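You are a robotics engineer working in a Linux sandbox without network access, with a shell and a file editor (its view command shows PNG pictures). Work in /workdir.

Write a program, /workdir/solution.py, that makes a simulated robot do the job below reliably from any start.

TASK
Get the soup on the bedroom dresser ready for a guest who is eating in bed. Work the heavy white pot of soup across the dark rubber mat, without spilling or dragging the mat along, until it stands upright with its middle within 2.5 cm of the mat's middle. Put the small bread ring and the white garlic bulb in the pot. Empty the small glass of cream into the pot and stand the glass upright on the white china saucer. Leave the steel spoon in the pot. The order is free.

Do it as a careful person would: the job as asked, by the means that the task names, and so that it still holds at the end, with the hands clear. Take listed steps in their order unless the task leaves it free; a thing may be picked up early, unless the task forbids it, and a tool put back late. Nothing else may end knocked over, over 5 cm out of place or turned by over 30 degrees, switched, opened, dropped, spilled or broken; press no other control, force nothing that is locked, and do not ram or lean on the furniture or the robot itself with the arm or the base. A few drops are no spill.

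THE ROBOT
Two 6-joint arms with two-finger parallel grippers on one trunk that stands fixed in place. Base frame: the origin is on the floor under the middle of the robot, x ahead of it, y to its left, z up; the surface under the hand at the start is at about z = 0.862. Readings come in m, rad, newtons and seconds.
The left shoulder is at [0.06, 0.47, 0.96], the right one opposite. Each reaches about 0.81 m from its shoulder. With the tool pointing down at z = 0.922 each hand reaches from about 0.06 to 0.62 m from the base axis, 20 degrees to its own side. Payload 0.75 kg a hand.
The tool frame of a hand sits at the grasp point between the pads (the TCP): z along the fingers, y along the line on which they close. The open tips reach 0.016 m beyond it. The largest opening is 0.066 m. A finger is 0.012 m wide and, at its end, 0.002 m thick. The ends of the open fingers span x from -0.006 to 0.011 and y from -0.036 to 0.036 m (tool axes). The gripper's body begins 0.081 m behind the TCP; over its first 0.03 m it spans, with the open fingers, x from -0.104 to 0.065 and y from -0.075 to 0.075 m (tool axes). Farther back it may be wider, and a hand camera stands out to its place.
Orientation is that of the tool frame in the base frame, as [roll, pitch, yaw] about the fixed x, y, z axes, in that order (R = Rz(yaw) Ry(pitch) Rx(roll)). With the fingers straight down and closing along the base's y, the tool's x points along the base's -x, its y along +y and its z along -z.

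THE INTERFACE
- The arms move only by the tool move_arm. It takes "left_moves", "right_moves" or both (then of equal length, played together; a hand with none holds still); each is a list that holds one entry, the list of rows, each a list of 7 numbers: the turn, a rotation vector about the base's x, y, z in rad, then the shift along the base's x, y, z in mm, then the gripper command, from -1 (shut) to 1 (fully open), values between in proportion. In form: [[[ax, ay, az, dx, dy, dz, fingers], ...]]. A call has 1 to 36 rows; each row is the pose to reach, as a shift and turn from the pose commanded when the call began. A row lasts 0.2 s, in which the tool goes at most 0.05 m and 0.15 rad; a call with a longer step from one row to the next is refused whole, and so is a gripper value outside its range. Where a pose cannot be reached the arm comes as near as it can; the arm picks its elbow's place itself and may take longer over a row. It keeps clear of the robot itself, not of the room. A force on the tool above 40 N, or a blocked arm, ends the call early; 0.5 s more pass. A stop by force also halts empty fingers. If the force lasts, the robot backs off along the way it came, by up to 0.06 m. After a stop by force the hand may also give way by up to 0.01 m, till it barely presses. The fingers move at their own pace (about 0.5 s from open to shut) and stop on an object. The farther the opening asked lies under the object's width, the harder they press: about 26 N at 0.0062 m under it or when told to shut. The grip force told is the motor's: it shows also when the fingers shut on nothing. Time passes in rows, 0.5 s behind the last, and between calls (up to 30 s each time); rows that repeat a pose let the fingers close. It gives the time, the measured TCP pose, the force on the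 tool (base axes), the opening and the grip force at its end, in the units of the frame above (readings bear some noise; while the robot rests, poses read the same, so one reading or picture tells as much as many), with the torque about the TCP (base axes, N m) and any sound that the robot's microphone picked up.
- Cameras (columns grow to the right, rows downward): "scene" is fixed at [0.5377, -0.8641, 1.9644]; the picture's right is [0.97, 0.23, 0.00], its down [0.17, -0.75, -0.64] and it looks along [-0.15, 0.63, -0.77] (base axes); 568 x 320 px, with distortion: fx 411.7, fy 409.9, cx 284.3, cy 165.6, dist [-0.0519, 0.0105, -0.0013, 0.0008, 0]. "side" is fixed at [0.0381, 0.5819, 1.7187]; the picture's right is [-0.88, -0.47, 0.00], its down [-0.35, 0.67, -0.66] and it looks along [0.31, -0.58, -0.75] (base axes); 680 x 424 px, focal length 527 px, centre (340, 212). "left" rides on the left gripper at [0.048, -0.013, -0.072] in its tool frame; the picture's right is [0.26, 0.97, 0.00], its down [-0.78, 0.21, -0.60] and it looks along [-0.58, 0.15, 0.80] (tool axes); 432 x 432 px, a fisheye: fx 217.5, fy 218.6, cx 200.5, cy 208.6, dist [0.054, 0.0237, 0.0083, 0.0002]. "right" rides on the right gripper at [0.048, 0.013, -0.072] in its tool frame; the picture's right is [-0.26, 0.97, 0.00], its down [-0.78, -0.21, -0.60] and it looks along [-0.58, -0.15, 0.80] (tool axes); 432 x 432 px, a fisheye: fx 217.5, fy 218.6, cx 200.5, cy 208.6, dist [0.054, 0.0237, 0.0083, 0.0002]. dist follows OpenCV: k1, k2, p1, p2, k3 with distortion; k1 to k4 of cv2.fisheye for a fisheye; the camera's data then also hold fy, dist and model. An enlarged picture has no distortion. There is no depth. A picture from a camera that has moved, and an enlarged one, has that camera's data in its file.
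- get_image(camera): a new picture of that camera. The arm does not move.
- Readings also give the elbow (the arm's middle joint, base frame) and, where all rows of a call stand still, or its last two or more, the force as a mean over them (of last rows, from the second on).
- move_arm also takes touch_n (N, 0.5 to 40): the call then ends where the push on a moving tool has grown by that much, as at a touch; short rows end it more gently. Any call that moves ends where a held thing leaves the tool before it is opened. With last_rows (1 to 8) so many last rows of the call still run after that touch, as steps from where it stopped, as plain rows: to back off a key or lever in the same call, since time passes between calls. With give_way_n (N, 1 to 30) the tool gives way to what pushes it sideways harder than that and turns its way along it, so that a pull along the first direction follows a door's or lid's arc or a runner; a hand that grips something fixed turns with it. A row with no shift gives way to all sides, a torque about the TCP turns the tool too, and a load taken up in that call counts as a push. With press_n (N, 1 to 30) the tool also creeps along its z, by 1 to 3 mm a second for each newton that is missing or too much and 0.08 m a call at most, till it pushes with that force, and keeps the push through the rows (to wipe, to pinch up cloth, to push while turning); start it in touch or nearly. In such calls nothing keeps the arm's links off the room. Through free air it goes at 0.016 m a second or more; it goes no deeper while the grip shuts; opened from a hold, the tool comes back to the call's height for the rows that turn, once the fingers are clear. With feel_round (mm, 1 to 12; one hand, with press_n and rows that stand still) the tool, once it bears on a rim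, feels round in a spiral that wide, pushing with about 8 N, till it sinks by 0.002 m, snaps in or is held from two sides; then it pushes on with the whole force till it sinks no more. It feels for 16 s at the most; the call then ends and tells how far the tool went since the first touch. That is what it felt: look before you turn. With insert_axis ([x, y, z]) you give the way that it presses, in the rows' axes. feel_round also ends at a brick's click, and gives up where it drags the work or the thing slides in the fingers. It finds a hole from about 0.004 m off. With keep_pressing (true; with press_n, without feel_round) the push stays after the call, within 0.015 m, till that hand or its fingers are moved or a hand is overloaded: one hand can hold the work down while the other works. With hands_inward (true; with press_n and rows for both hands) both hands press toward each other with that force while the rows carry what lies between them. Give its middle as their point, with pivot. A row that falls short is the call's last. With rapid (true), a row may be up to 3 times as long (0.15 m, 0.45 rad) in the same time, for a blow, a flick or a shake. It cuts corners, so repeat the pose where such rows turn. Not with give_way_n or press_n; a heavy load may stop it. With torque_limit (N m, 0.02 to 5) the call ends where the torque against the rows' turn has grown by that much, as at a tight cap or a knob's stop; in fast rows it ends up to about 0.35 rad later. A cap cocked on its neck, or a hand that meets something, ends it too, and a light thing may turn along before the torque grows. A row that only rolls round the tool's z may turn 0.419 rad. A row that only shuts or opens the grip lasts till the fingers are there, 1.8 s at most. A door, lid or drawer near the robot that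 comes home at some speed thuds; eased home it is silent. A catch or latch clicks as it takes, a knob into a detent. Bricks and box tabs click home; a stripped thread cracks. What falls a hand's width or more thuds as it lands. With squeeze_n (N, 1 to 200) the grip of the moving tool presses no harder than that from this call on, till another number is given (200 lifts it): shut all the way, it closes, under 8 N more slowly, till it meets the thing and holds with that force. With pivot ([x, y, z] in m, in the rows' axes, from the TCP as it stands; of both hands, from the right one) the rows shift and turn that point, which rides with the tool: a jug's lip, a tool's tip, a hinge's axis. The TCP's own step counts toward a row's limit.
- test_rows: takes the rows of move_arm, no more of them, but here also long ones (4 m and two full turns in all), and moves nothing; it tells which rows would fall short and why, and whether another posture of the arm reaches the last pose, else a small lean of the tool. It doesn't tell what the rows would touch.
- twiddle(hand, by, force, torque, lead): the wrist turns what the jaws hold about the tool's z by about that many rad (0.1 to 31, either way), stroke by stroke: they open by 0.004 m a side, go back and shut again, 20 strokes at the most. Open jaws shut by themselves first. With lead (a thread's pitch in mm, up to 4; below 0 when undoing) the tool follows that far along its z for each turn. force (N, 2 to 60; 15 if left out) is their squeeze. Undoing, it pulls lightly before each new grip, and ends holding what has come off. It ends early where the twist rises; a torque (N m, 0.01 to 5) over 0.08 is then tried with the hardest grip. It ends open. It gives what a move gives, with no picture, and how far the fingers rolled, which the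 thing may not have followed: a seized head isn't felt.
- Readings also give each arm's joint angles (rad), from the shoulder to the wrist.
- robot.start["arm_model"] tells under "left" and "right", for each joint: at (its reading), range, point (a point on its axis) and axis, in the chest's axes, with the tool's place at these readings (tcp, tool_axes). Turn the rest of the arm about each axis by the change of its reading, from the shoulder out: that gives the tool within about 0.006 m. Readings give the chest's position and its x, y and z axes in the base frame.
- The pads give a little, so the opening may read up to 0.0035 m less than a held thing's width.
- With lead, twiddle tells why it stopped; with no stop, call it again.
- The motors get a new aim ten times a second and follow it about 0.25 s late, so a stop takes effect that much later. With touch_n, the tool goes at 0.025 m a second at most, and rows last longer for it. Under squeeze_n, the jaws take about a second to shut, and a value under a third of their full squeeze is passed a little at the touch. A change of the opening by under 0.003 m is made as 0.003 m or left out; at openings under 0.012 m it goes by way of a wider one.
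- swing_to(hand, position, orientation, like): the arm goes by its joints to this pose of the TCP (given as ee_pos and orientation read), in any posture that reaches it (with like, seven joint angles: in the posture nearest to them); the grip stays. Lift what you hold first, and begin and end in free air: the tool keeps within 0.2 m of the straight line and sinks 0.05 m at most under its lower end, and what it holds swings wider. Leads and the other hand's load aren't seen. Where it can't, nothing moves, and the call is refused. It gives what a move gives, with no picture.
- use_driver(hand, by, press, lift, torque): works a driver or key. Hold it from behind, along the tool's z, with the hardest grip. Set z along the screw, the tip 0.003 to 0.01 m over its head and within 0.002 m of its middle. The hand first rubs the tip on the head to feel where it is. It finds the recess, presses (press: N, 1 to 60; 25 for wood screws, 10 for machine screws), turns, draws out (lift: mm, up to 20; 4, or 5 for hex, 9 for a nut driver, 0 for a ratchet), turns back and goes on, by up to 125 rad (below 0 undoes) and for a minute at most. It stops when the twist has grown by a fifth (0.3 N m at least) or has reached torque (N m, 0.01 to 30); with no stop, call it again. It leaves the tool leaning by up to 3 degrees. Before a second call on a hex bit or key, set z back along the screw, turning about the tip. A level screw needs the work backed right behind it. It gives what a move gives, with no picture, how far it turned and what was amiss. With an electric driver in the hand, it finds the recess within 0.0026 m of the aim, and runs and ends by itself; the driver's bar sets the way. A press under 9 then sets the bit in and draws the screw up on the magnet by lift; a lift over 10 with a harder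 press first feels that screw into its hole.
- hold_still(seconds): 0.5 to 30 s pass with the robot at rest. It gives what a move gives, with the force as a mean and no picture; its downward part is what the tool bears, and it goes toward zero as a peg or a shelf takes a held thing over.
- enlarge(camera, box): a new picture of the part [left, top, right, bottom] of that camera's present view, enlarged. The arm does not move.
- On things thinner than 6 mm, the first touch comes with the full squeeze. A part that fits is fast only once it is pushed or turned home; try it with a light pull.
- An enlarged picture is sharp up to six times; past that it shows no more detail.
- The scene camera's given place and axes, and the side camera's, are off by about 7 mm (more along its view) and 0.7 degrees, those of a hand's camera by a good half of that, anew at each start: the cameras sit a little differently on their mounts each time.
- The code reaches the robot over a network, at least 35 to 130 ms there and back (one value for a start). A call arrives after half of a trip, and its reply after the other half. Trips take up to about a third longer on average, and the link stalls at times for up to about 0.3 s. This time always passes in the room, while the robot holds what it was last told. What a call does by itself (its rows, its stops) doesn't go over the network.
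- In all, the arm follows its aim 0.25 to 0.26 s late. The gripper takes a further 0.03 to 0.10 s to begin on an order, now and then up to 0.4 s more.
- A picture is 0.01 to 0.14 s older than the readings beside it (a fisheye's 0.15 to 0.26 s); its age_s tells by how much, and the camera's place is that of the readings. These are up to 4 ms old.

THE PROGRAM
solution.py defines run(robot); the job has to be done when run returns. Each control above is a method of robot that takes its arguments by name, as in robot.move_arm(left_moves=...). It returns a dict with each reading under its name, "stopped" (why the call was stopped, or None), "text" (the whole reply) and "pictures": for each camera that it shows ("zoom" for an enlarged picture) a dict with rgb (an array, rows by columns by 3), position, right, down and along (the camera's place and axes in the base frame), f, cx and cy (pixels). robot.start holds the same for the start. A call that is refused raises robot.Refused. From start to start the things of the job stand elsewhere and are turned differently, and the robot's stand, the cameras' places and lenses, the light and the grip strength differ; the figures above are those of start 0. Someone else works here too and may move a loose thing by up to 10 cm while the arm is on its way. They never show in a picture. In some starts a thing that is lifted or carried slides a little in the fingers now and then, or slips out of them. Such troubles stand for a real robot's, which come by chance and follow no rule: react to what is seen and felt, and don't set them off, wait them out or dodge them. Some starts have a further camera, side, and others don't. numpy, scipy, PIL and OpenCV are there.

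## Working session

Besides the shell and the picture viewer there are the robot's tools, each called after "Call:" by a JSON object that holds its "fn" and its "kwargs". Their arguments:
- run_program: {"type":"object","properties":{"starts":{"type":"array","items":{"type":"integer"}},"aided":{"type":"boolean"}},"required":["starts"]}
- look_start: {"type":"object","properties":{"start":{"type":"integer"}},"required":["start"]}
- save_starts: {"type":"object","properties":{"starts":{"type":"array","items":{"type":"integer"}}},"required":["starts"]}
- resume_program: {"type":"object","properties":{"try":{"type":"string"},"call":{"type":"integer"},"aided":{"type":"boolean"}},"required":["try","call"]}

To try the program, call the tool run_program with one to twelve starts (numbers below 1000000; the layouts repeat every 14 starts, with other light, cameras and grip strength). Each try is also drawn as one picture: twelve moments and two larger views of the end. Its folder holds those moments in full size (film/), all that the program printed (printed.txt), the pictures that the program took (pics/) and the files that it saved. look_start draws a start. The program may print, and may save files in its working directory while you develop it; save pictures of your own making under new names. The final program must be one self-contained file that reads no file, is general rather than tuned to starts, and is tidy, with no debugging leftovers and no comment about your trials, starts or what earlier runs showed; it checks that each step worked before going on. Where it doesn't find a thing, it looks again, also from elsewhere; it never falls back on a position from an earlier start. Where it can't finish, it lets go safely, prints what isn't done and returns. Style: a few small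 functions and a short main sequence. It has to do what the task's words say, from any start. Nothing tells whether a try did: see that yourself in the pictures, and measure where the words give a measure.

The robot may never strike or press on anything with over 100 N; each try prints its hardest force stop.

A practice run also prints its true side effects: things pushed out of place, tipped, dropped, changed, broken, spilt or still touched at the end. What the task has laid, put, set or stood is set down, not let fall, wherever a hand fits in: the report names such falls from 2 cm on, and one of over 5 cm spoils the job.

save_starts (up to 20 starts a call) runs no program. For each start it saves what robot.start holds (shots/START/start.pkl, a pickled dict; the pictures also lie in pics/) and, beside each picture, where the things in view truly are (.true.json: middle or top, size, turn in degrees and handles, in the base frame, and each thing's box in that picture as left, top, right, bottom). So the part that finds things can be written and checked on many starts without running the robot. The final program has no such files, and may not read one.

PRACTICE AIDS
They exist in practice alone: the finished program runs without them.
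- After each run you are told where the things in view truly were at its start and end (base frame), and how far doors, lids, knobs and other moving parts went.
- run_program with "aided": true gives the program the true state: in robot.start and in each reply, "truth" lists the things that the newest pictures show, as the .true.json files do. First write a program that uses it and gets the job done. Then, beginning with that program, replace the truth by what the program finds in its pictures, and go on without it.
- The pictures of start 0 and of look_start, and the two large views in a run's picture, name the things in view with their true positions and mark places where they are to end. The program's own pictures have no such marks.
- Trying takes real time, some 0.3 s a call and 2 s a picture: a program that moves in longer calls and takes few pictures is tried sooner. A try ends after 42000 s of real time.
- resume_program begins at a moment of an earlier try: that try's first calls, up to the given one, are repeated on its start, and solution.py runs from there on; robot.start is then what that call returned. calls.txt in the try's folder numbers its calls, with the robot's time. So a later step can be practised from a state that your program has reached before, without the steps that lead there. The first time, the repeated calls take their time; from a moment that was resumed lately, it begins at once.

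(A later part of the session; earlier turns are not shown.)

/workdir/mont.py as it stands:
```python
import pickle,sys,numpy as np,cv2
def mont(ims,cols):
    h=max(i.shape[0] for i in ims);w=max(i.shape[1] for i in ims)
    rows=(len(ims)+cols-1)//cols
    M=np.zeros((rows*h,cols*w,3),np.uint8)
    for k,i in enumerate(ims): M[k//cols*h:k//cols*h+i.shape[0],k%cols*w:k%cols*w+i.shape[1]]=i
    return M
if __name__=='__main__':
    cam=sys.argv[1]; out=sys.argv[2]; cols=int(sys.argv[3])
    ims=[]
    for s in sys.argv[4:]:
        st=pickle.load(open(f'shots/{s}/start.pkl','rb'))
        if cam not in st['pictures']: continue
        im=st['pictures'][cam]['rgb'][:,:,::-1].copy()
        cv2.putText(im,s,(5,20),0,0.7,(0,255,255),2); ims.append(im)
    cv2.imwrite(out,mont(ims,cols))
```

Call:
{"fn": "run_program", "kwargs": {"starts": [6], "aided": true}}

```text
start 6: the program ran to its end; ended at 9 s after 17 calls; force stops 0; side effects: none; picture: runs/002_start6/film.png
truly, at the start (base frame, m): small enamel pot middle [0.42, 0.03, 0.908], turned 0.0 degrees; bar mat middle [0.42, -0.05, 0.864], turned -90.0 degrees; hard bread ring middle [0.299, -0.326, 0.867], turned 118.0 degrees; small pot top [0.42, 0.03, 0.87], turned 0.0 degrees; garlic middle [0.41, -0.39, 0.882], turned -126.0 degrees; small glass middle [0.306, 0.276, 0.89], turned 130.0 degrees; saucer top [0.566, 0.187, 0.866], turned 179.0 degrees; soup spoon middle [0.591, -0.067, 0.866], turned -90.0 degrees; humidifier dial middle [0.375, 0.42, 0.906], turned to 0.0 degrees (shut 0.0, open 90.0); air humidifier middle [0.494, 0.4, 1.009], turned -90.0 degrees; lid middle [0.6, 0.55, 1.055], turned -90.0 degrees; desk fan vanes middle [0.531, -0.71, 1.082], turned to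 0.0 degrees (shut 0.0, open 180.0); phone charging pad middle [0.528, -0.5, 0.867], turned -90.0 degrees; bottle of soft water middle [0.6, 0.55, 0.961], turned -90.0 degrees; battery charger middle [0.525, -0.3, 0.877], turned -90.0 degrees; desk fan speed dial middle [0.515, -0.71, 0.909], turned to 0.0 degrees (shut 0.0, open 120.0)
truly, at the end (base frame, m): small enamel pot middle [0.42, 0.03, 0.908], turned 0.0 degrees; bar mat middle [0.42, -0.05, 0.864], turned -90.0 degrees; hard bread ring middle [0.299, -0.326, 0.867], turned 118.0 degrees; garlic middle [0.41, -0.39, 0.882], turned -126.0 degrees; small glass middle [0.306, 0.276, 0.89], turned 130.0 degrees; saucer top [0.566, 0.187, 0.866], turned 179.0 degrees; soup spoon middle [0.591, -0.067, 0.866], turned -90.0 degrees; humidifier dial middle [0.375, 0.42, 0.906], turned to 0.0 degrees (shut 0.0, open 90.0); battery charger middle [0.525, -0.3, 0.877], turned -90.0 degrees; air humidifier middle [0.494, 0.4, 1.009], turned -90.0 degrees; battery charger right spring contact middle [0.566, -0.319, 0.888], slid to -0.0 (shut 0.0, open 0.004); battery charger middle spring contact middle [0.566, -0.3, 0.888], slid to -0.0 (shut 0.0, open 0.004); battery charger left spring contact middle [0.566, -0.281, 0.888], slid to -0.0 (shut 0.0, open 0.004); lid middle [0.6, 0.55, 1.055], turned -90.0 degrees; phone charging pad middle [0.528, -0.5, 0.867], turned -90.0 degrees; bottle of soft water middle [0.6, 0.55, 0.961], turned -90.0 degrees
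truly, parts that move: humidifier dial turns from 0 (shut) to 90 (open) degrees: 0 at the start, 0 to 0 on the way, 0 at the end; desk fan vanes turns from 0 (shut) to 180 (open) degrees: 0 at the start, 0 to 0 on the way, 0 at the end; desk fan speed dial turns from 0 (shut) to 120 (open) degrees: 0 at the start, 0 to 0 on the way, 0 at the end; battery charger right spring contact slides from 0 (shut) to 4 (open) mm: -0 at the start, -0 to -0 on the way, -0 at the end; battery charger middle spring contact slides from 0 (shut) to 4 (open) mm: -0 at the start, -0 to -0 on the way, -0 at the end; battery charger left spring contact slides from 0 (shut) to 4 (open) mm: -0 at the start, -0 to -0 on the way, -0 at the end; right dresser top drawer slides from 0 (shut) to 300 (open) mm: 0 at the start, 0 to 0 on the way, 0 at the end
w a turn about the tool's z of: [2.443, -3.491]
chest position: [-0.0, -0.0001, 0.9601]
chest axes: [[1.0, 0.0, 0.0], [0.0, 1.0, 0.0], [0.0, 0.0, 1.0]]
--- img ['right'] ['taken']
taken
--- go right [np.float64(0.299), np.float64(-0.326), 0.86] [] ["right joints allow a turn about the tool's z of", 'stopped in row 2 (right hand)']
t: 7.3
left_ee_pos: [0.3001, 0.4699, 1.1581]
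left_orientation: [-3.142, -0.005, -3.14]
left_wrist_force: [-1.4, -0.1, -2.0]
left_torque: [0.06, 0.07, 0.04]
left_opening: 0.0661
left_finger_force: 0.0
left_joint angles: [0.0, -0.337, 0.0, 1.587, 0.0, 1.899, 0.002]
left_elbow: [0.0169, 0.4701, 1.263]
right_ee_pos: [0.3005, -0.3244, 0.8783]
right_orientation: [3.138, -0.001, 3.141]
right_wrist_force: [1.0, 0.8, 0.4]
right_torque: [-0.02, -0.29, -0.08]
right_opening: 0.0657
right_finger_force: 0.1
right_joint angles: [0.541, -0.049, 0.0, 2.283, 0.007, 0.909, 0.536]
right_elbow: [0.0979, -0.447, 1.263]
right joints allow a turn about the tool's z of: [2.443, -3.491]
chest position: [-0.0, -0.0, 0.9601]
chest axes: [[1.0, 0.0, 0.0], [0.0, 1.0, -0.0001], [0.0, 0.0001, 1.0]]
stopped in row 2 (right hand): the force on the tool changed by as much as was asked; the commanded pose now lies on the row's line, as far along as the tool got
--- img ['right'] ['taken']
taken
--- zoom ['zoom'] ['6.52 times; it has an f, cx and cy of its own']
6.52 times; it has an f, cx and cy of its own
--- test [] ['right hand would fall short']
right hand would fall short: row 2 (row 2: the arm is stretched; short by 0.194 m and 0.0 rad; no clear posture reaches the last pose from here)
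--- go right [np.float64(0.299), np.float64(-0.326), 1.05] [] ["right joints allow a turn about the tool's z of"]
t: 9.3
left_ee_pos: [0.3001, 0.4699, 1.1581]
left_orientation: [-3.142, -0.005, -3.14]
left_wrist_force: [-1.2, 0.0, -1.3]
left_torque: [0.09, 0.05, 0.03]
left_opening: 0.0661
left_finger_force: 0.0
left_joint angles: [0.0, -0.337, 0.0, 1.587, 0.0, 1.899, 0.002]
left_elbow: [0.0169, 0.4701, 1.263]
right_ee_pos: [0.2984, -0.3273, 1.0427]
right_orientation: [-3.124, -0.031, -3.138]
right_wrist_force: [0.5, -1.6, -8.6]
right_torque: [0.23, -0.16, 0.02]
right_opening: 0.0661
right_finger_force: 0.0
right_joint angles: [0.538, -0.243, 0.0, 1.89, 0.002, 1.531, 0.534]
right_elbow: [0.0479, -0.4771, 1.2661]
right joints allow a turn about the tool's z of: [2.443, -3.491]
chest position: [-0.0, -0.0001, 0.9601]
chest axes: [[1.0, 0.0, 0.0], [0.0, 1.0, 0.0], [0.0, 0.0, 1.0]]
```

```bash
cd /workdir; ls runs/002_start6 runs/002_start6/pics; cat runs/002_start6/calls.txt | cut -c1-200; grep -E "^(---|right_ee|right_ori|right_wrist)" runs/002_start6/printed.txt | cut -c1-120; python3 -c "
import pickle,cv2
from mont import mont
L=pickle.load(open('runs/002_start6/log.pkl','rb'))
z=[r['pictures']['zoom'] for t,r in L if 'zoom' in r['pictures']]
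print({k:(v if k!='rgb' else v.shape) for k,v in z[0].items()}, [p['rgb'].shape for p in z])
cv2.imwrite('view/a.png',mont([p['rgb'][:,:,::-1] for p in z],3))
z=[r['pictures']['right'] for t,r in L if 'right' in r['pictures']]
cv2.imwrite('view/b.png',mont([p['rgb'][:,:,::-1] for p in z],4))
print([list(r.keys()) for t,r in L if t in('img','test')][-2:])
"
```

```text
runs/002_start6:
calls.txt
film
film.png
log.pkl
pics
printed.txt
solution.py

runs/002_start6/pics:
000_left.json
000_left.png
000_right.json
000_right.png
000_scene.json
000_scene.png
000_side.json
000_side.png
001_zoom.json
001_zoom.png
002_zoom.json
002_zoom.png
003_zoom.json
003_zoom.png
004_zoom.json
004_zoom.png
005_zoom.json
005_zoom.png
006_zoom.json
006_zoom.png
008_right.json
008_right.png
010_right.json
010_right.png
012_right.json
012_right.png
015_right.json
015_right.png
016_zoom.json
016_zoom.png
1 0.1 s enlarge
2 0.2 s enlarge
3 0.3 s enlarge
4 0.4 s enlarge
5 0.5 s enlarge
6 0.6 s enlarge
7 2.4 s move_arm
8 2.4 s get_image
9 3.8 s move_arm
10 3.9 s get_image
11 4.9 s move_arm
12 5.0 s get_image
13 7.3 s move_arm
14 7.4 s get_image
15 7.5 s enlarge
16 7.6 s test_rows
17 9.3 s move_arm
--- zoom small enamel pot ['zoom'] ['5.05 times; it has an f, cx and cy of its own']
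--- zoom soup spoon ['zoom'] ['6.73 times; it has an f, cx and cy of its own']
--- zoom small glass ['zoom'] ['6.73 times; it has an f, cx and cy of its own']
--- zoom garlic ['zoom'] ['6.73 times; it has an f, cx and cy of its own']
--- zoom hard bread ring ['zoom'] ['6.73 times; it has an f, cx and cy of its own']
--- zoom saucer ['zoom'] ['6.73 times; it has an f, cx and cy of its own']
--- go right [np.float64(0.299), np.float64(-0.326), 1.05] [] ["right joints allow a turn about the tool's z of"]
right_ee_pos: [0.2987, -0.328, 1.0554]
right_orientation: [3.14, 0.009, 3.14]
right_wrist_force: [2.2, -0.5, 7.2]
--- img ['right'] ['taken']
--- go right [np.float64(0.299), np.float64(-0.326), 0.96] [] ["right joints allow a turn about the tool's z of"]
right_ee_pos: [0.2984, -0.3247, 0.9595]
right_orientation: [-3.138, 0.001, 3.142]
right_wrist_force: [2.6, -0.5, 6.3]
--- img ['right'] ['taken']
--- go right [np.float64(0.299), np.float64(-0.326), 0.91] [] ["right joints allow a turn about the tool's z of"]
right_ee_pos: [0.2981, -0.3246, 0.9107]
right_orientation: [-3.138, 0.001, 3.142]
right_wrist_force: [1.3, 1.0, 6.5]
--- img ['right'] ['taken']
--- go right [np.float64(0.299), np.float64(-0.326), 0.86] [] ["right joints allow a turn about the tool's z of", 'stopp
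right_ee_pos: [0.3005, -0.3244, 0.8783]
right_orientation: [3.138, -0.001, 3.141]
right_wrist_force: [1.0, 0.8, 0.4]
--- img ['right'] ['taken']
--- zoom ['zoom'] ['6.52 times; it has an f, cx and cy of its own']
--- test [] ['right hand would fall short']
--- go right [np.float64(0.299), np.float64(-0.326), 1.05] [] ["right joints allow a turn about the tool's z of"]
right_ee_pos: [0.2984, -0.3273, 1.0427]
right_orientation: [-3.124, -0.031, -3.138]
right_wrist_force: [0.5, -1.6, -8.6]
{'position': array([ 0.5681, -0.7486,  1.5766]), 'right': array([0.9234, 0.3839, 0.    ]), 'down': array([ 0.2513, -0.6043, -0.7561]), 'along': array([-0.2903,  0.6982, -0.6544]), 'f': 2164.5, 'cx': 1.8, 'cy': 217.0, 'age_s': 0.135, 'rgb': (424, 680, 3)} [(424, 680, 3), (424, 680, 3), (424, 680, 3), (424, 680, 3), (424, 680, 3), (424, 680, 3), (424, 680, 3)]
[['stopped', 'text', 'taken', 'truth', 'pictures'], ['stopped', 'text', 'right hand would fall short', 'truth', 'pictures']]
```

View /workdir/view/a.png

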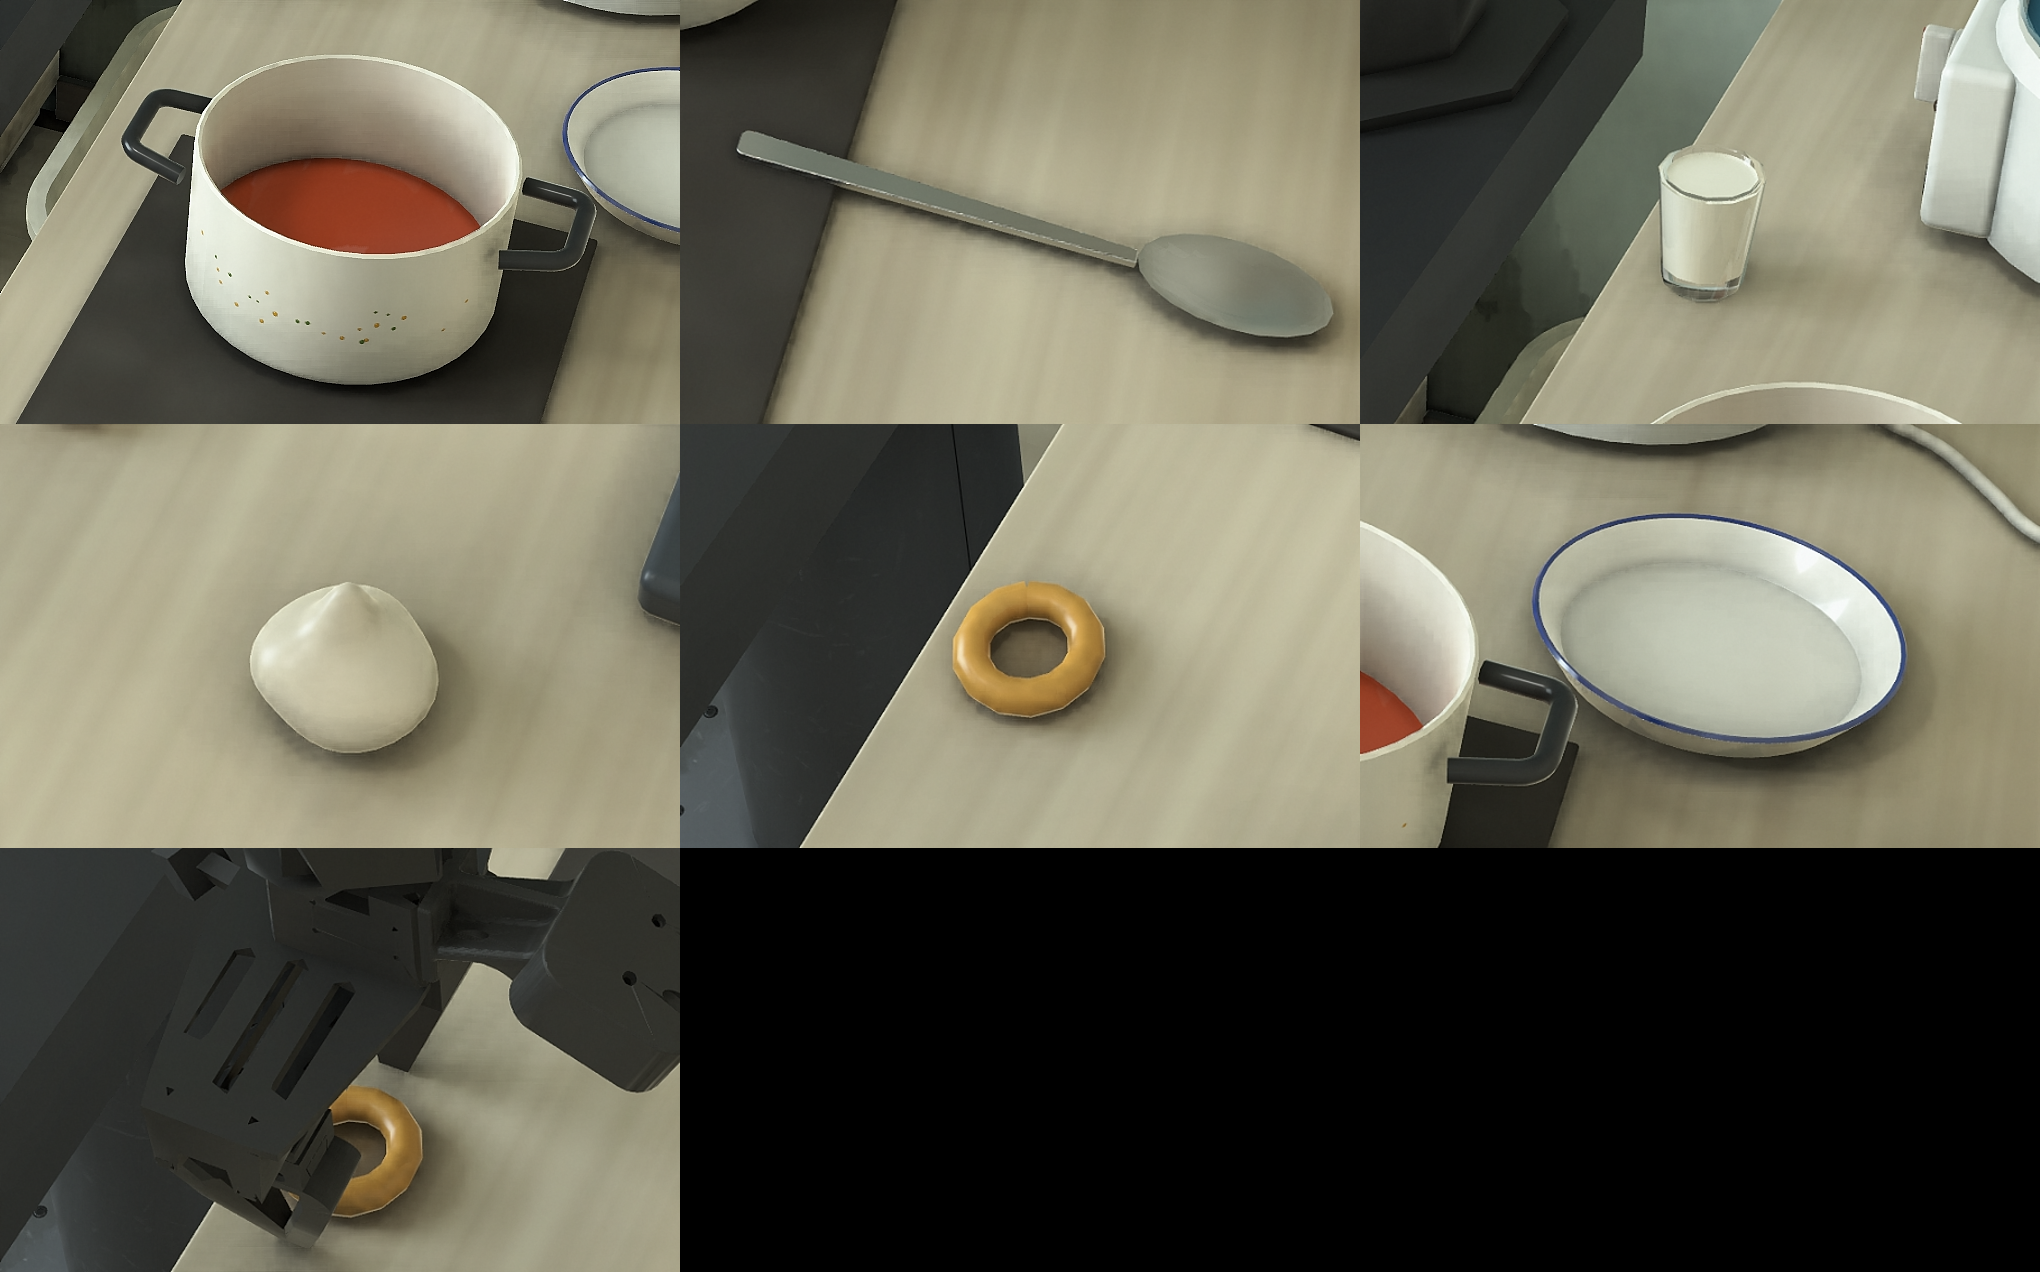

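View /workdir/view/b.png

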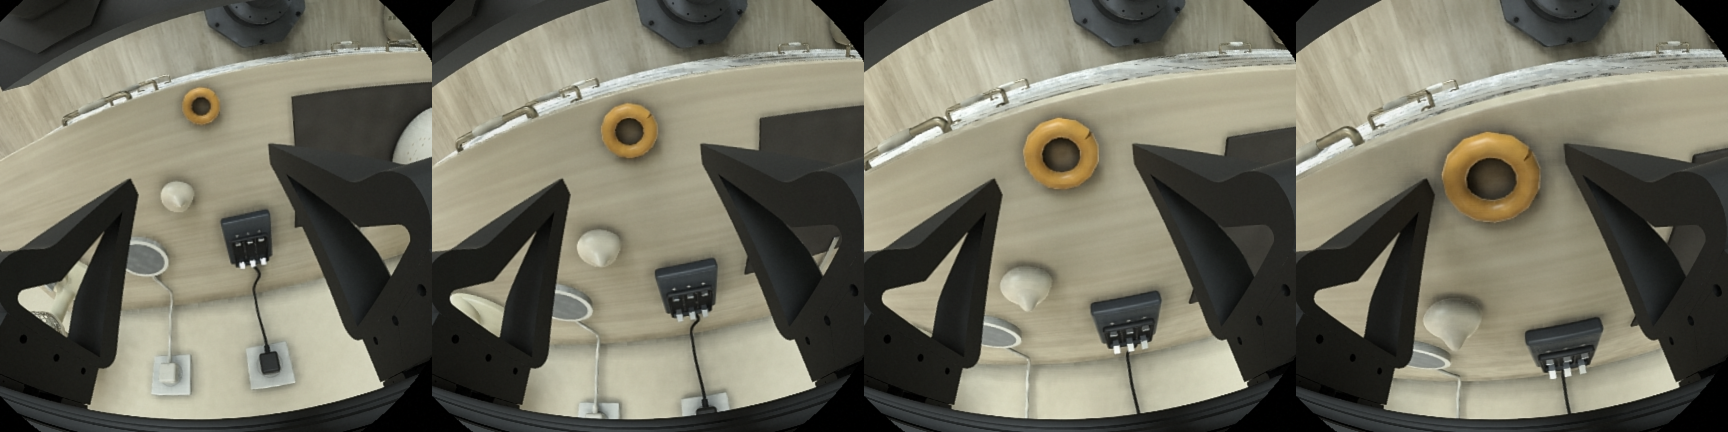

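```bash
cd /workdir; cat > devlib.py <<'E'
import pickle, time
import numpy as np, cv2
from scipy.spatial.transform import Rotation as Rot

class Cam:
    def __init__(s,pic):
        s.rgb=pic['rgb']; s.p=np.array(pic['position'],float)
        s.R=np.array([pic['right'],pic['down'],pic['along']],float)
        s.f=np.array([pic['f'],pic.get('fy',pic['f'])]); s.c=np.array([pic['cx'],pic['cy']])
        s.model=pic.get('model'); s.k=np.array(pic.get('dist',np.zeros(5)),float)
    def project(s,pts):
        c=(np.asarray(pts,float)-s.p)@s.R.T
        if s.model=='fisheye':
            r=np.hypot(c[...,0],c[...,1])+1e-12; t=np.arctan2(r,c[...,2]); t2=t*t
            d=t*(1+t2*(s.k[0]+t2*(s.k[1]+t2*(s.k[2]+t2*s.k[3]))))
            return c[...,:2]*(d/r)[...,None]*s.f+s.c
        x,y=c[...,0]/c[...,2],c[...,1]/c[...,2]; r2=x*x+y*y; k=s.k
        g=1+r2*(k[0]+r2*(k[1]+r2*k[4]))
        return np.stack([x*g+2*k[2]*x*y+k[3]*(r2+2*x*x),y*g+k[2]*(r2+2*y*y)+2*k[3]*x*y],-1)*s.f+s.c
    def ray(s,uv):
        uv=np.asarray(uv,float).reshape(-1,1,2); K=np.array([[s.f[0],0,s.c[0]],[0,s.f[1],s.c[1]],[0,0,1]])
        n=(cv2.fisheye.undistortPoints(uv,K,s.k) if s.model=='fisheye' else cv2.undistortPoints(uv,K,s.k)).reshape(-1,2)
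        return np.c_[n,np.ones(len(n))]@s.R
    def hit(s,uv,z):
        d=s.ray(uv); return s.p+d*((z-s.p[2])/d[:,2])[:,None]

DOWN=Rot.from_euler('xyz',[np.pi,0,np.pi])
def ori(yaw=0,lean=0,spin=0):
    """degrees; heading yaw, fingers leaning forward by lean, spun about the tool's axis"""
    return Rot.from_euler('z',yaw,degrees=True)*Rot.from_euler('y',-lean,degrees=True)*Rot.from_euler('z',spin,degrees=True)*DOWN

class Dev:
    def __init__(s,robot):
        s.r=robot; s.last=robot.start; s.log=[('start',robot.start,None)]; s.T={}; s.upd(robot.start); s.g={'left':1,'right':1}
    def upd(s,r):
        for t in r.get('truth',[]) or []: s.T[t['name']]=t
    def rec(s,tag,r):
        if 'left_ee_pos' in r: s.last=r
        s.upd(r); s.log.append((tag,r,{k:v for k,v in s.last.items() if k not in('pictures','truth')})); return r
    def at(s,n): return np.array(s.T[n].get('centre',s.T[n].get('top')))
    def pos(s,h): return np.array(s.last[h+'_ee_pos'])
    def rot(s,h): return Rot.from_euler('xyz',s.last[h+'_orientation'])
    def say(s,h,tag=''):
        r=s.last; print(tag,h,'t',r['t'],r[h+'_ee_pos'],'F',r[h+'_wrist_force'],'o',r[h+'_opening'],r[h+'_finger_force'],'q',r[h+'_joint angles'],r['stopped'] or '',[l for l in r['text'].split('\n') if not l.startswith(('left_','right_','t:','chest','left joints','right joints','stopped'))] or '')
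    def go(s,h,p,R=None,g=None,step=0.03,turn=0.12,hold=0,tag='',**kw):
        if g is not None: s.g[h]=g
        d=np.array(p)-s.pos(h)
        rv=np.zeros(3) if R is None else (R*s.rot(h).inv()).as_rotvec()
        n=min(36-hold,int(max(np.linalg.norm(d)/step,np.linalg.norm(rv)/turn))+1)
        rows=[[*(rv*k/n),*(d*1000*k/n),s.g[h]] for k in list(range(1,n+1))+[n]*hold]
        r=s.rec('go',s.r.move_arm(**{h+'_moves':[rows]},**kw))
        e=0 if R is None else np.degrees((R*s.rot(h).inv()).magnitude())
        s.say(h,'%s err %s %.1f'%(tag,np.round((s.pos(h)-p)*1000,1),e)); return r
    def grip(s,h,g,**kw):
        s.g[h]=g; r=s.rec('grip',s.r.move_arm(**{h+'_moves':[[[0,0,0,0,0,0,g]]*2]},**kw)); s.say(h,'grip'); return r
    def img(s,c,tag='img'): return Cam(s.rec(tag,s.r.get_image(camera=c))['pictures'][c])
    def zoom(s,c,p,half,tag='zoom'):
        cam=Cam(s.r.start['pictures'][c]); u,v=cam.project(np.array(p)); w=half*cam.f[0]/((np.array(p)-cam.p)@cam.R[2]); H,W=cam.rgb.shape[:2]
        try: return s.rec(tag,s.r.enlarge(camera=c,box=[int(max(0,u-w)),int(max(0,v-w*H/W)),int(min(W,u+w)),int(min(H,v+w*H/W))]))
        except s.r.Refused as e: print('refused',e)
    def save(s): pickle.dump(s.log,open('log.pkl','wb'))
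E
cat > p1.py <<'E'
def run(robot):
    d=Dev(robot)
    try:
        m=d.at('bar mat')
        for h,sg in (('right',-1),('left',1)):
            home=np.array([0.25,0.47*sg,1.17])
            d.go(h,[0.25,m[1]+0.25*sg,1.17],ori(-30*sg,0))
            for p,o in [((0.30,0.15,1.15),(30,0,0)),((0.36,0.10,1.08),(40,0,0)),((0.3,0.2,1.1),(20,-20,0)),((0.3,0.15,1.12),(50,10,60)),((0.3,0.15,1.12),(50,10,-60)),((0.42,0.12,1.06),(50,10,20)),((0.25,0.05,1.1),(0,0,0)),((0.3,0.2,1.02),(60,25,0)),((0.28,0.1,1.05),(0,25,0))]:
                P=[p[0],m[1]+sg*p[1],p[2]]
                d.go(h,P,ori(-sg*o[0],o[1],-sg*o[2]),hold=1)
                d.img(h,'cal'+h)
            d.rec('hz',robot.enlarge(camera=h,box=[100,40,300,240]))
            d.go(h,[0.25,m[1]+0.25*sg,1.17],ori(-30*sg,0))
            d.go(h,home,ori())
        h='right'
        c=min(('scene','side'),key=lambda c:np.linalg.norm(robot.start['pictures'][c]['position']-[0.3,0.6,1.6]))
        P=np.array([0.36,-0.2,1.03])
        v=P-robot.start['pictures'][c]['position']; v/=np.linalg.norm(v)
        z=np.array([0,0,-1.])+v*v[2]; z/=np.linalg.norm(z)
        d.go(h,P+[0,0,0.05],ori(30,20))
        for R in (np.c_[v,np.cross(z,v),z],np.c_[np.cross(-v,z),-v,z]):
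            R=Rot.from_matrix(R)
            d.go(h,P+z*0.06,R); d.go(h,P+z*0.06,R,g=1)
            d.zoom(c,P-z*0.03,0.22,'grip')
            d.grip(h,-1); d.zoom(c,P-z*0.03,0.22,'grip')
    finally: d.save()
E
cat devlib.py p1.py > solution.py
```

```text
(no output)
```

Call:
{"fn": "run_program", "kwargs": {"starts": [6,8,11], "aided": true}}

```text
start 6: the program ran to its end; ended at 78 s after 55 calls; force stops 0; side effects: none; picture: runs/003_start6/film.png
truly, at the start (base frame, m): small enamel pot middle [0.42, 0.03, 0.908], turned 0.0 degrees; bar mat middle [0.42, -0.05, 0.864], turned -90.0 degrees; hard bread ring middle [0.299, -0.326, 0.867], turned 118.0 degrees; small pot top [0.42, 0.03, 0.87], turned 0.0 degrees; garlic middle [0.41, -0.39, 0.882], turned -126.0 degrees; small glass middle [0.306, 0.276, 0.89], turned 130.0 degrees; saucer top [0.566, 0.187, 0.866], turned 179.0 degrees; soup spoon middle [0.591, -0.067, 0.866], turned -90.0 degrees; humidifier dial middle [0.375, 0.42, 0.906], turned to 0.0 degrees (shut 0.0, open 90.0); air humidifier middle [0.494, 0.4, 1.009], turned -90.0 degrees; lid middle [0.6, 0.55, 1.055], turned -90.0 degrees; desk fan vanes middle [0.531, -0.71, 1.082], turned to 0.0 degrees (shut 0.0, open 180.0); phone charging pad middle [0.528, -0.5, 0.867], turned -90.0 degrees; bottle of soft water middle [0.6, 0.55, 0.961], turned -90.0 degrees; battery charger middle [0.525, -0.3, 0.877], turned -90.0 degrees; desk fan speed dial middle [0.515, -0.71, 0.909], turned to 0.0 degrees (shut 0.0, open 120.0)
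truly, at the end (base frame, m): small enamel pot middle [0.42, 0.03, 0.908], turned 0.0 degrees; bar mat middle [0.42, -0.05, 0.864], turned -90.0 degrees; hard bread ring middle [0.299, -0.326, 0.867], turned 118.0 degrees; garlic middle [0.41, -0.39, 0.882], turned -126.0 degrees; small glass middle [0.306, 0.276, 0.89], turned 130.0 degrees; saucer top [0.566, 0.187, 0.866], turned 179.0 degrees; soup spoon middle [0.591, -0.067, 0.866], turned -90.0 degrees; battery charger middle [0.525, -0.3, 0.877], turned -90.0 degrees; battery charger left spring contact middle [0.566, -0.281, 0.888], slid to -0.0 (shut 0.0, open 0.004); battery charger middle spring contact middle [0.566, -0.3, 0.888], slid to -0.0 (shut 0.0, open 0.004); battery charger right spring contact middle [0.566, -0.319, 0.888], slid to -0.0 (shut 0.0, open 0.004); humidifier dial middle [0.375, 0.42, 0.906], turned to 0.0 degrees (shut 0.0, open 90.0); air humidifier middle [0.494, 0.4, 1.009], turned -90.0 degrees; battery charger cord middle [0.673, -0.299, 0.904]; lid middle [0.6, 0.55, 1.055], turned -90.0 degrees; battery charger plug middle [0.716, -0.3, 1.032], turned -90.0 degrees
truly, parts that move: humidifier dial turns from 0 (shut) to 90 (open) degrees: 0 at the start, 0 to 0 on the way, 0 at the end; desk fan vanes turns from 0 (shut) to 180 (open) degrees: 0 at the start, 0 to 0 on the way, 0 at the end; desk fan speed dial turns from 0 (shut) to 120 (open) degrees: 0 at the start, 0 to 0 on the way, 0 at the end; battery charger middle spring contact slides from 0 (shut) to 4 (open) mm: -0 at the start, -0 to -0 on the way, -0 at the end; battery charger right spring contact slides from 0 (shut) to 4 (open) mm: -0 at the start, -0 to -0 on the way, -0 at the end; battery charger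 left spring contact slides from 0 (shut) to 4 (open) mm: -0 at the start, -0 to -0 on the way, -0 at the end; radio volume knob turns from 0 (shut) to 270 (open) degrees: 0 at the start, 0 to 0 on the way, 0 at the end; left dresser top drawer slides from 0 (shut) to 300 (open) mm: 0 at the start, 0 to 0 on the way, 0 at the end
805, 0.0, 0.234, 0.0, 2.107, 0.26]  
 err [  7.2  -5.8 -11.5] 1.5 left t 39.0 [0.3072, 0.1442, 1.0885] F [15.6, -19.5, 7.2] o 0.0661 0.0 q [0.846, 0.435, 0.0, 0.908, 0.182, 2.126, 0.565]  
 err [0.2 0.6 0. ] 3.4 left t 42.7 [0.3002, 0.1006, 1.12] F [12.7, -18.7, 10.4] o 0.0661 0.2 q [0.988, 0.23, 0.0, 1.073, 0.014, 1.714, -0.93]  
 err [-3.   5.3 11.5] 3.5 left t 47.2 [0.297, 0.1053, 1.1315] F [-6.0, 13.1, -11.8] o 0.0661 0.1 q [1.026, 0.215, 0.0, 1.056, -0.07, 1.74, 1.18]  
 err [-2.5 -1.1  1.8] 1.5 left t 50.5 [0.4175, 0.0689, 1.0618] F [-15.5, 15.5, -9.9] o 0.0661 0.0 q [0.833, 0.597, 0.0, 0.688, 0.028, 1.698, -0.38]  
 err [25.6 10.4 -6.2] 10.0 left t 53.2 [0.2756, 0.0104, 1.0938] F [-3.7, 11.8, -3.1] o 0.0661 0.1 q [1.145, 0.756, 0.0, 0.269, -0.037, 2.107, 0.953]  ['left hand out of reach, approached as far as the arm can: row 10 (row 10: the arm is stretched; short by 0.009 m and 0.052 rad)']
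 err [-1.5 -0.6 -8.6] 2.2 left t 56.0 [0.2985, 0.1494, 1.0114] F [9.5, -13.6, 2.2] o 0.0661 0.0 q [0.894, -0.096, 0.0, 1.897, 0.093, 0.946, -0.195]  
 err [0.4 3.5 8.5] 1.9 left t 58.7 [0.2804, 0.0535, 1.0585] F [-3.5, 17.0, -7.0] o 0.0661 0.1 q [1.269, 0.278, 0.0, 1.279, -0.449, 1.464, 1.285]  
 err [  3.4  -8.5 -11.5] 1.6 left t 60.8 [0.2534, 0.1915, 1.1585] F [1.2, -2.4, -7.2] o 0.0661 0.0 q [0.963, 0.005, 0.0, 1.23, 0.002, 1.934, 0.447]  
 err [ 1.7  6.  11.8] 1.3 left t 63.4 [0.2517, 0.476, 1.1818] F [9.0, -1.1, 5.9] o 0.0661 0.1 q [-0.051, -0.469, 0.0, 1.602, 0.021, 1.995, -0.045]  
 err [-8.8 -5.3 -2.9] 0.7 right t 66.2 [0.3512, -0.2053, 1.0771] F [-8.9, -10.1, -6.7] o 0.0661 0.0 q [0.782, -0.101, 0.0, 1.667, -0.091, 1.25, 0.279]  
 err [3.1 3.9 0.4] 1.1 right t 69.6 [0.3469, -0.1674, 0.9803] F [-13.1, -8.3, -3.3] o 0.0661 0.0 q [0.541, 0.197, 0.0, 1.7, 0.62, 1.299, -1.73]  
 err [ 3.8  3.1 -2.9] 0.6 right t 70.4 [0.3476, -0.1682, 0.977] F [9.6, 5.7, 3.0] o 0.0661 0.1 q [0.541, 0.199, 0.0, 1.707, 0.613, 1.288, -1.738]  
grip right t 71.9 [0.3471, -0.1686, 0.9761] F [10.7, 7.0, 2.7] o 0.0 21.5 q [0.541, 0.199, 0.0, 1.71, 0.613, 1.286, -1.738]  
 err [ 0.2 -3.2 -7.1] 2.4 right t 75.5 [0.344, -0.1745, 0.9728] F [3.7, 2.2, -5.9] o 0.0 21.4 q [0.546, 0.194, 0.0, 1.719, 0.579, 1.297, -0.148]  
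 err [0.9 1.  0.6] 0.5 right t 76.3 [0.3447, -0.1703, 0.9805] F [11.7, 6.1, -1.0] o 0.0657 0.0 q [0.546, 0.178, 0.0, 1.719, 0.6, 1.285, -0.154]  
grip right t 77.8 [0.3445, -0.169, 0.9823] F [8.1, 5.4, -2.6] o 0.0 21.0 q [0.546, 0.173, 0.0, 1.724, 0.609, 1.276, -0.161]

start 8: the program ran to its end; ended at 77 s after 55 calls; force stops 0; side effects: none; picture: runs/003_start8/film.png
truly, at the start (base frame, m): small enamel pot middle [0.42, -0.02, 0.908], turned 0.0 degrees; bar mat middle [0.42, -0.1, 0.864], turned -90.0 degrees; hard bread ring middle [0.37, -0.339, 0.867], turned 24.0 degrees; small pot top [0.42, -0.02, 0.87], turned 0.0 degrees; garlic middle [0.409, -0.418, 0.882], turned 39.0 degrees; small glass middle [0.391, 0.146, 0.89], turned -146.0 degrees; saucer top [0.648, 0.147, 0.866], turned -104.0 degrees; soup spoon middle [0.591, -0.118, 0.866], turned -90.0 degrees; humidifier dial middle [0.375, 0.37, 0.906], turned to 0.0 degrees (shut 0.0, open 90.0); lid middle [0.6, 0.5, 1.055], turned -90.0 degrees; air humidifier middle [0.494, 0.35, 1.009], turned -90.0 degrees; bottle of soft water middle [0.6, 0.5, 0.961], turned -90.0 degrees; home preserves book middle [0.628, 0.422, 1.496], turned -90.0 degrees; winter garden book middle [0.627, 0.489, 1.502], turned -90.0 degrees
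truly, at the end (base frame, m): small enamel pot middle [0.42, -0.02, 0.908], turned 0.0 degrees; bar mat middle [0.42, -0.1, 0.864], turned -90.0 degrees; hard bread ring middle [0.37, -0.339, 0.867], turned 24.0 degrees; small pot top [0.42, -0.02, 0.87], turned 0.0 degrees; garlic middle [0.409, -0.418, 0.882], turned 39.0 degrees; small glass middle [0.391, 0.146, 0.89], turned -146.0 degrees; saucer top [0.648, 0.147, 0.866], turned -104.0 degrees; soup spoon middle [0.591, -0.118, 0.866], turned -90.0 degrees; battery charger middle [0.525, -0.35, 0.877], turned -90.0 degrees; battery charger left spring contact middle [0.566, -0.331, 0.888], slid to -0.0 (shut 0.0, open 0.004); battery charger middle spring contact middle [0.566, -0.35, 0.888], slid to -0.0 (shut 0.0, open 0.004); battery charger right spring contact middle [0.566, -0.369, 0.888], slid to -0.0 (shut 0.0, open 0.004); humidifier dial middle [0.375, 0.37, 0.906], turned to 0.0 degrees (shut 0.0, open 90.0); air humidifier middle [0.494, 0.35, 1.009], turned -90.0 degrees; lid middle [0.6, 0.5, 1.055], turned -90.0 degrees; battery charger cord middle [0.673, -0.349, 0.904]
truly, parts that move: humidifier dial turns from 0 (shut) to 90 (open) degrees: 0 at the start, 0 to 0 on the way, 0 at the end; radio volume knob turns from 0 (shut) to 270 (open) degrees: 0 at the start, 0 to 0 on the way, 0 at the end; radio tuning knob turns from 0 (shut) to 270 (open) degrees: 0 at the start, 0 to 0 on the way, 0 at the end; battery charger left spring contact slides from 0 (shut) to 4 (open) mm: -0 at the start, -0 to -0 on the way, -0 at the end; battery charger middle spring contact slides from 0 (shut) to 4 (open) mm: -0 at the start, -0 to -0 on the way, -0 at the end; battery charger right spring contact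 slides from 0 (shut) to 4 (open) mm: -0 at the start, -0 to -0 on the way, -0 at the end; desk fan vanes turns from 0 (shut) to 180 (open) degrees: 0 at the start, 0 to 0 on the way, 0 at the end; left dresser top drawer slides from 0 (shut) to 300 (open) mm: 0 at the start, 0 to 0 on the way, 0 at the end
); short by 0.005 m and 0.052 rad)']
 err [-2.   2.  -1.1] 2.9 left t 42.9 [0.298, 0.052, 1.1189] F [13.5, -24.5, 14.3] o 0.066 0.0 q [1.058, 0.415, 0.0, 0.792, -0.01, 1.808, -0.862]  
 err [-3.7  5.9 15.4] 3.1 left t 47.5 [0.2963, 0.0559, 1.1354] F [-6.8, 13.3, -7.0] o 0.066 0.1 q [1.084, 0.419, 0.0, 0.731, -0.079, 1.857, 1.227]  
 err [-32.2   8.9  18.5] 20.2 left t 50.3 [0.3878, 0.0289, 1.0785] F [-7.4, 8.2, -2.3] o 0.066 0.1 q [0.937, 0.794, 0.0, 0.26, -0.016, 1.923, 0.059]  ['left hand out of reach, approached as far as the arm can: row 10 (row 10: the arm is stretched; short by 0.014 m and 0.122 rad)']
 err [130.4  75.7 -21.4] 48.0 left t 51.3 [0.3804, 0.0257, 1.0786] F [-2.6, 5.8, 0.3] o 0.066 0.0 q [0.953, 0.798, 0.0, 0.253, -0.021, 1.936, 0.119]  ['left hand out of reach, approached as far as the arm can: row 1 (row 1: the arm is stretched; short by 0.011 m and 0.052 rad)']
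 err [ -0.1  -1.1 -10. ] 1.9 left t 53.5 [0.2999, 0.0989, 1.01] F [10.0, -14.1, 4.1] o 0.066 0.1 q [0.984, 0.035, 0.0, 1.752, 0.033, 0.951, -0.068]  
 err [-1.9  2.5  9.5] 2.2 left t 56.4 [0.2781, 0.0025, 1.0595] F [-4.8, 22.4, -8.9] o 0.066 0.1 q [1.306, 0.466, 0.0, 0.984, -0.456, 1.566, 1.265]  
 err [ 3.7 -7.9 -9.6] 1.9 left t 58.9 [0.2537, 0.1421, 1.1604] F [0.7, -1.6, -7.6] o 0.066 0.0 q [1.038, 0.169, 0.0, 1.011, -0.002, 1.991, 0.529]  
 err [ 3.1  4.2 11.4] 1.7 left t 61.8 [0.2531, 0.4742, 1.1814] F [11.2, 0.1, 9.5] o 0.066 0.2 q [-0.044, -0.469, 0.0, 1.606, 0.023, 1.988, -0.047]  
 err [-5.7 -4.3 -2.1] 0.7 right t 64.7 [0.3543, -0.2043, 1.0779] F [-8.8, -9.5, -6.6] o 0.066 0.1 q [0.78, -0.091, 0.0, 1.656, -0.096, 1.251, 0.278]  
 err [-0.6  1.9 -0.3] 0.5 right t 67.5 [0.3529, -0.1565, 0.987] F [-12.6, -5.8, -2.5] o 0.066 0.1 q [0.504, 0.096, 0.0, 1.902, 0.883, 1.038, -1.655]  
 err [ 0.5  1.  -0.6] 0.7 right t 68.4 [0.354, -0.1574, 0.9867] F [-5.9, -2.4, 0.0] o 0.066 0.0 q [0.499, 0.099, 0.0, 1.901, 0.885, 1.044, -1.665]  
grip right t 69.8 [0.354, -0.1574, 0.9867] F [-7.5, -4.5, -0.1] o 0.0 25.7 q [0.499, 0.099, 0.0, 1.901, 0.885, 1.044, -1.665]  
 err [ 0.2 -1.2 -5. ] 1.5 right t 73.4 [0.3537, -0.1596, 0.9823] F [-7.5, -3.5, -5.3] o 0.0 25.5 q [0.506, 0.099, 0.0, 1.899, 0.848, 1.037, -0.056]  
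 err [ 0.7  1.  -2.2] 0.8 right t 74.7 [0.3542, -0.1574, 0.9851] F [-0.8, -1.4, -3.4] o 0.0657 0.1 q [0.506, 0.099, 0.0, 1.897, 0.866, 1.037, -0.066]  
grip right t 76.4 [0.3541, -0.1565, 0.9858] F [4.1, 1.9, -0.4] o 0.0 26.0 q [0.506, 0.099, 0.0, 1.897, 0.873, 1.037, -0.073]

start 11: the program ran to its end; ended at 79 s after 55 calls; force stops 0; side effects: none; picture: runs/003_start11/film.png
truly, at the start (base frame, m): small enamel pot middle [0.42, 0.03, 0.908], turned 0.0 degrees; bar mat middle [0.42, -0.05, 0.864], turned -90.0 degrees; hard bread ring middle [0.406, -0.312, 0.867], turned -25.0 degrees; small pot top [0.42, 0.03, 0.87], turned 0.0 degrees; garlic middle [0.402, -0.408, 0.882], turned 171.0 degrees; small glass middle [0.354, 0.254, 0.89], turned 137.0 degrees; saucer top [0.546, 0.191, 0.866], turned 87.0 degrees; soup spoon middle [0.591, -0.067, 0.866], turned -90.0 degrees; humidifier dial middle [0.375, 0.42, 0.906], turned to 0.0 degrees (shut 0.0, open 90.0); air humidifier middle [0.494, 0.4, 1.009], turned -90.0 degrees; lid middle [0.6, 0.55, 1.055], turned -90.0 degrees; desk fan vanes middle [0.531, -0.71, 1.082], turned to 0.0 degrees (shut 0.0, open 180.0); phone charging pad middle [0.528, -0.5, 0.867], turned -90.0 degrees; bottle of soft water middle [0.6, 0.55, 0.961], turned -90.0 degrees; battery charger middle [0.525, -0.3, 0.877], turned -90.0 degrees; battery charger right spring contact middle [0.566, -0.319, 0.888], slid to -0.0 (shut 0.0, open 0.004)
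truly, at the end (base frame, m): small enamel pot middle [0.42, 0.03, 0.908], turned 0.0 degrees; bar mat middle [0.42, -0.05, 0.864], turned -90.0 degrees; hard bread ring middle [0.406, -0.312, 0.867], turned -25.0 degrees; small pot top [0.42, 0.03, 0.87], turned 0.0 degrees; garlic middle [0.402, -0.408, 0.882], turned 171.0 degrees; small glass middle [0.354, 0.254, 0.89], turned 137.0 degrees; saucer top [0.546, 0.191, 0.866], turned 87.0 degrees; soup spoon middle [0.591, -0.067, 0.866], turned -90.0 degrees; battery charger middle [0.525, -0.3, 0.877], turned -90.0 degrees; battery charger left spring contact middle [0.566, -0.281, 0.888], slid to -0.0 (shut 0.0, open 0.004); battery charger middle spring contact middle [0.566, -0.3, 0.888], slid to -0.0 (shut 0.0, open 0.004); battery charger right spring contact middle [0.566, -0.319, 0.888], slid to -0.0 (shut 0.0, open 0.004); humidifier dial middle [0.375, 0.42, 0.906], turned to 0.0 degrees (shut 0.0, open 90.0); air humidifier middle [0.494, 0.4, 1.009], turned -90.0 degrees; battery charger cord middle [0.673, -0.299, 0.904]; lid middle [0.6, 0.55, 1.055], turned -90.0 degrees
truly, parts that move: humidifier dial turns from 0 (shut) to 90 (open) degrees: 0 at the start, 0 to 0 on the way, 0 at the end; desk fan vanes turns from 0 (shut) to 180 (open) degrees: 0 at the start, 0 to 0 on the way, 0 at the end; battery charger right spring contact slides from 0 (shut) to 4 (open) mm: -0 at the start, -0 to -0 on the way, -0 at the end; radio volume knob turns from 0 (shut) to 270 (open) degrees: 0 at the start, 0 to 0 on the way, 0 at the end; battery charger left spring contact slides from 0 (shut) to 4 (open) mm: -0 at the start, -0 to -0 on the way, -0 at the end; battery charger middle spring contact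 slides from 0 (shut) to 4 (open) mm: -0 at the start, -0 to -0 on the way, -0 at the end; desk fan speed dial turns from 0 (shut) to 120 (open) degrees: 0 at the start, 0 to 0 on the way, 0 at the end; left dresser top drawer slides from 0 (shut) to 300 (open) mm: 0 at the start, 0 to 0 on the way, 0 at the end
8 m and 0.017 rad)']
 err [  5.6  -4.7 -10.5] 0.5 left t 39.6 [0.3056, 0.1453, 1.0895] F [17.5, -20.2, 10.0] o 0.0661 0.1 q [0.845, 0.412, 0.0, 0.937, 0.187, 2.103, 0.56]  
 err [-0.3  0.6  1.6] 2.4 left t 43.3 [0.2997, 0.1006, 1.1216] F [13.7, -18.1, 11.7] o 0.0661 0.1 q [0.995, 0.22, 0.0, 1.08, 0.002, 1.702, -0.918]  
 err [-3.2  4.1  6.5] 3.1 left t 47.9 [0.2968, 0.1041, 1.1265] F [-4.8, 9.9, -8.2] o 0.0661 0.0 q [1.025, 0.209, 0.0, 1.082, -0.063, 1.714, 1.175]  
 err [-2.9  1.1  1. ] 1.8 left t 51.2 [0.4171, 0.0711, 1.061] F [-19.6, 19.1, -11.9] o 0.0661 0.0 q [0.831, 0.592, 0.0, 0.702, 0.028, 1.698, -0.382]  
 err [34.3 13.  -7.4] 13.0 left t 53.9 [0.2843, 0.013, 1.0926] F [-6.3, 14.3, -5.9] o 0.0661 0.1 q [1.129, 0.745, 0.0, 0.293, -0.044, 2.086, 0.885]  ['left hand out of reach, approached as far as the arm can: row 10 (row 10: the arm is stretched; short by 0.017 m and 0.105 rad)']
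 err [-2.  -2.2 -2.9] 1.7 left t 56.6 [0.298, 0.1478, 1.0171] F [8.7, -12.2, 3.9] o 0.0661 0.1 q [0.897, -0.101, 0.0, 1.888, 0.093, 0.951, -0.183]  
 err [-1.8  3.7  3.6] 1.8 left t 59.3 [0.2782, 0.0537, 1.0536] F [-3.6, 19.5, -9.0] o 0.0661 0.1 q [1.271, 0.278, 0.0, 1.292, -0.445, 1.459, 1.285]  
 err [ 5.6 -6.7 -5.9] 1.4 left t 61.6 [0.2556, 0.1933, 1.1641] F [-1.3, 0.6, -10.3] o 0.0661 0.1 q [0.953, 0.009, 0.0, 1.208, 0.005, 1.95, 0.44]  
 err [-0.3  4.4  9.8] 1.6 left t 64.2 [0.2497, 0.4744, 1.1798] F [9.6, -0.2, 8.7] o 0.0661 0.1 q [-0.042, -0.482, 0.0, 1.62, 0.019, 1.986, -0.04]  
 err [-9.  -2.9 -2.4] 0.7 right t 67.0 [0.351, -0.2029, 1.0776] F [-8.7, -10.5, -7.4] o 0.0661 0.1 q [0.787, -0.096, 0.0, 1.662, -0.094, 1.25, 0.284]  
 err [-0.1 -0.1 -0.1] 1.1 right t 70.2 [0.3461, -0.1616, 0.986] F [-13.8, -5.2, -3.2] o 0.0661 0.0 q [0.49, 0.148, 0.0, 1.826, 0.831, 1.194, -1.756]  
 err [ 0.6 -0.8  0. ] 0.8 right t 71.0 [0.3468, -0.1623, 0.9861] F [-11.4, -7.4, -2.2] o 0.0661 0.0 q [0.492, 0.15, 0.0, 1.819, 0.817, 1.197, -1.754]  
grip right t 72.6 [0.3473, -0.1617, 0.9858] F [-11.7, -6.0, -3.7] o 0.0 25.9 q [0.496, 0.15, 0.0, 1.815, 0.808, 1.194, -1.745]  
 err [ 0.9  0.  -3. ] 1.5 right t 76.1 [0.3471, -0.1615, 0.9831] F [-7.8, -4.4, -4.2] o 0.0 26.1 q [0.504, 0.15, 0.0, 1.815, 0.787, 1.183, -0.154]  
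 err [ 1.8  1.8 -0.5] 0.2 right t 77.4 [0.348, -0.1597, 0.9856] F [8.0, 5.4, 0.2] o 0.0654 0.2 q [0.501, 0.15, 0.0, 1.815, 0.81, 1.183, -0.169]  
grip right t 79.0 [0.3477, -0.1598, 0.9856] F [8.3, 5.0, 0.9] o 0.0 23.8 q [0.501, 0.15, 0.0, 1.815, 0.81, 1.183, -0.169]
```

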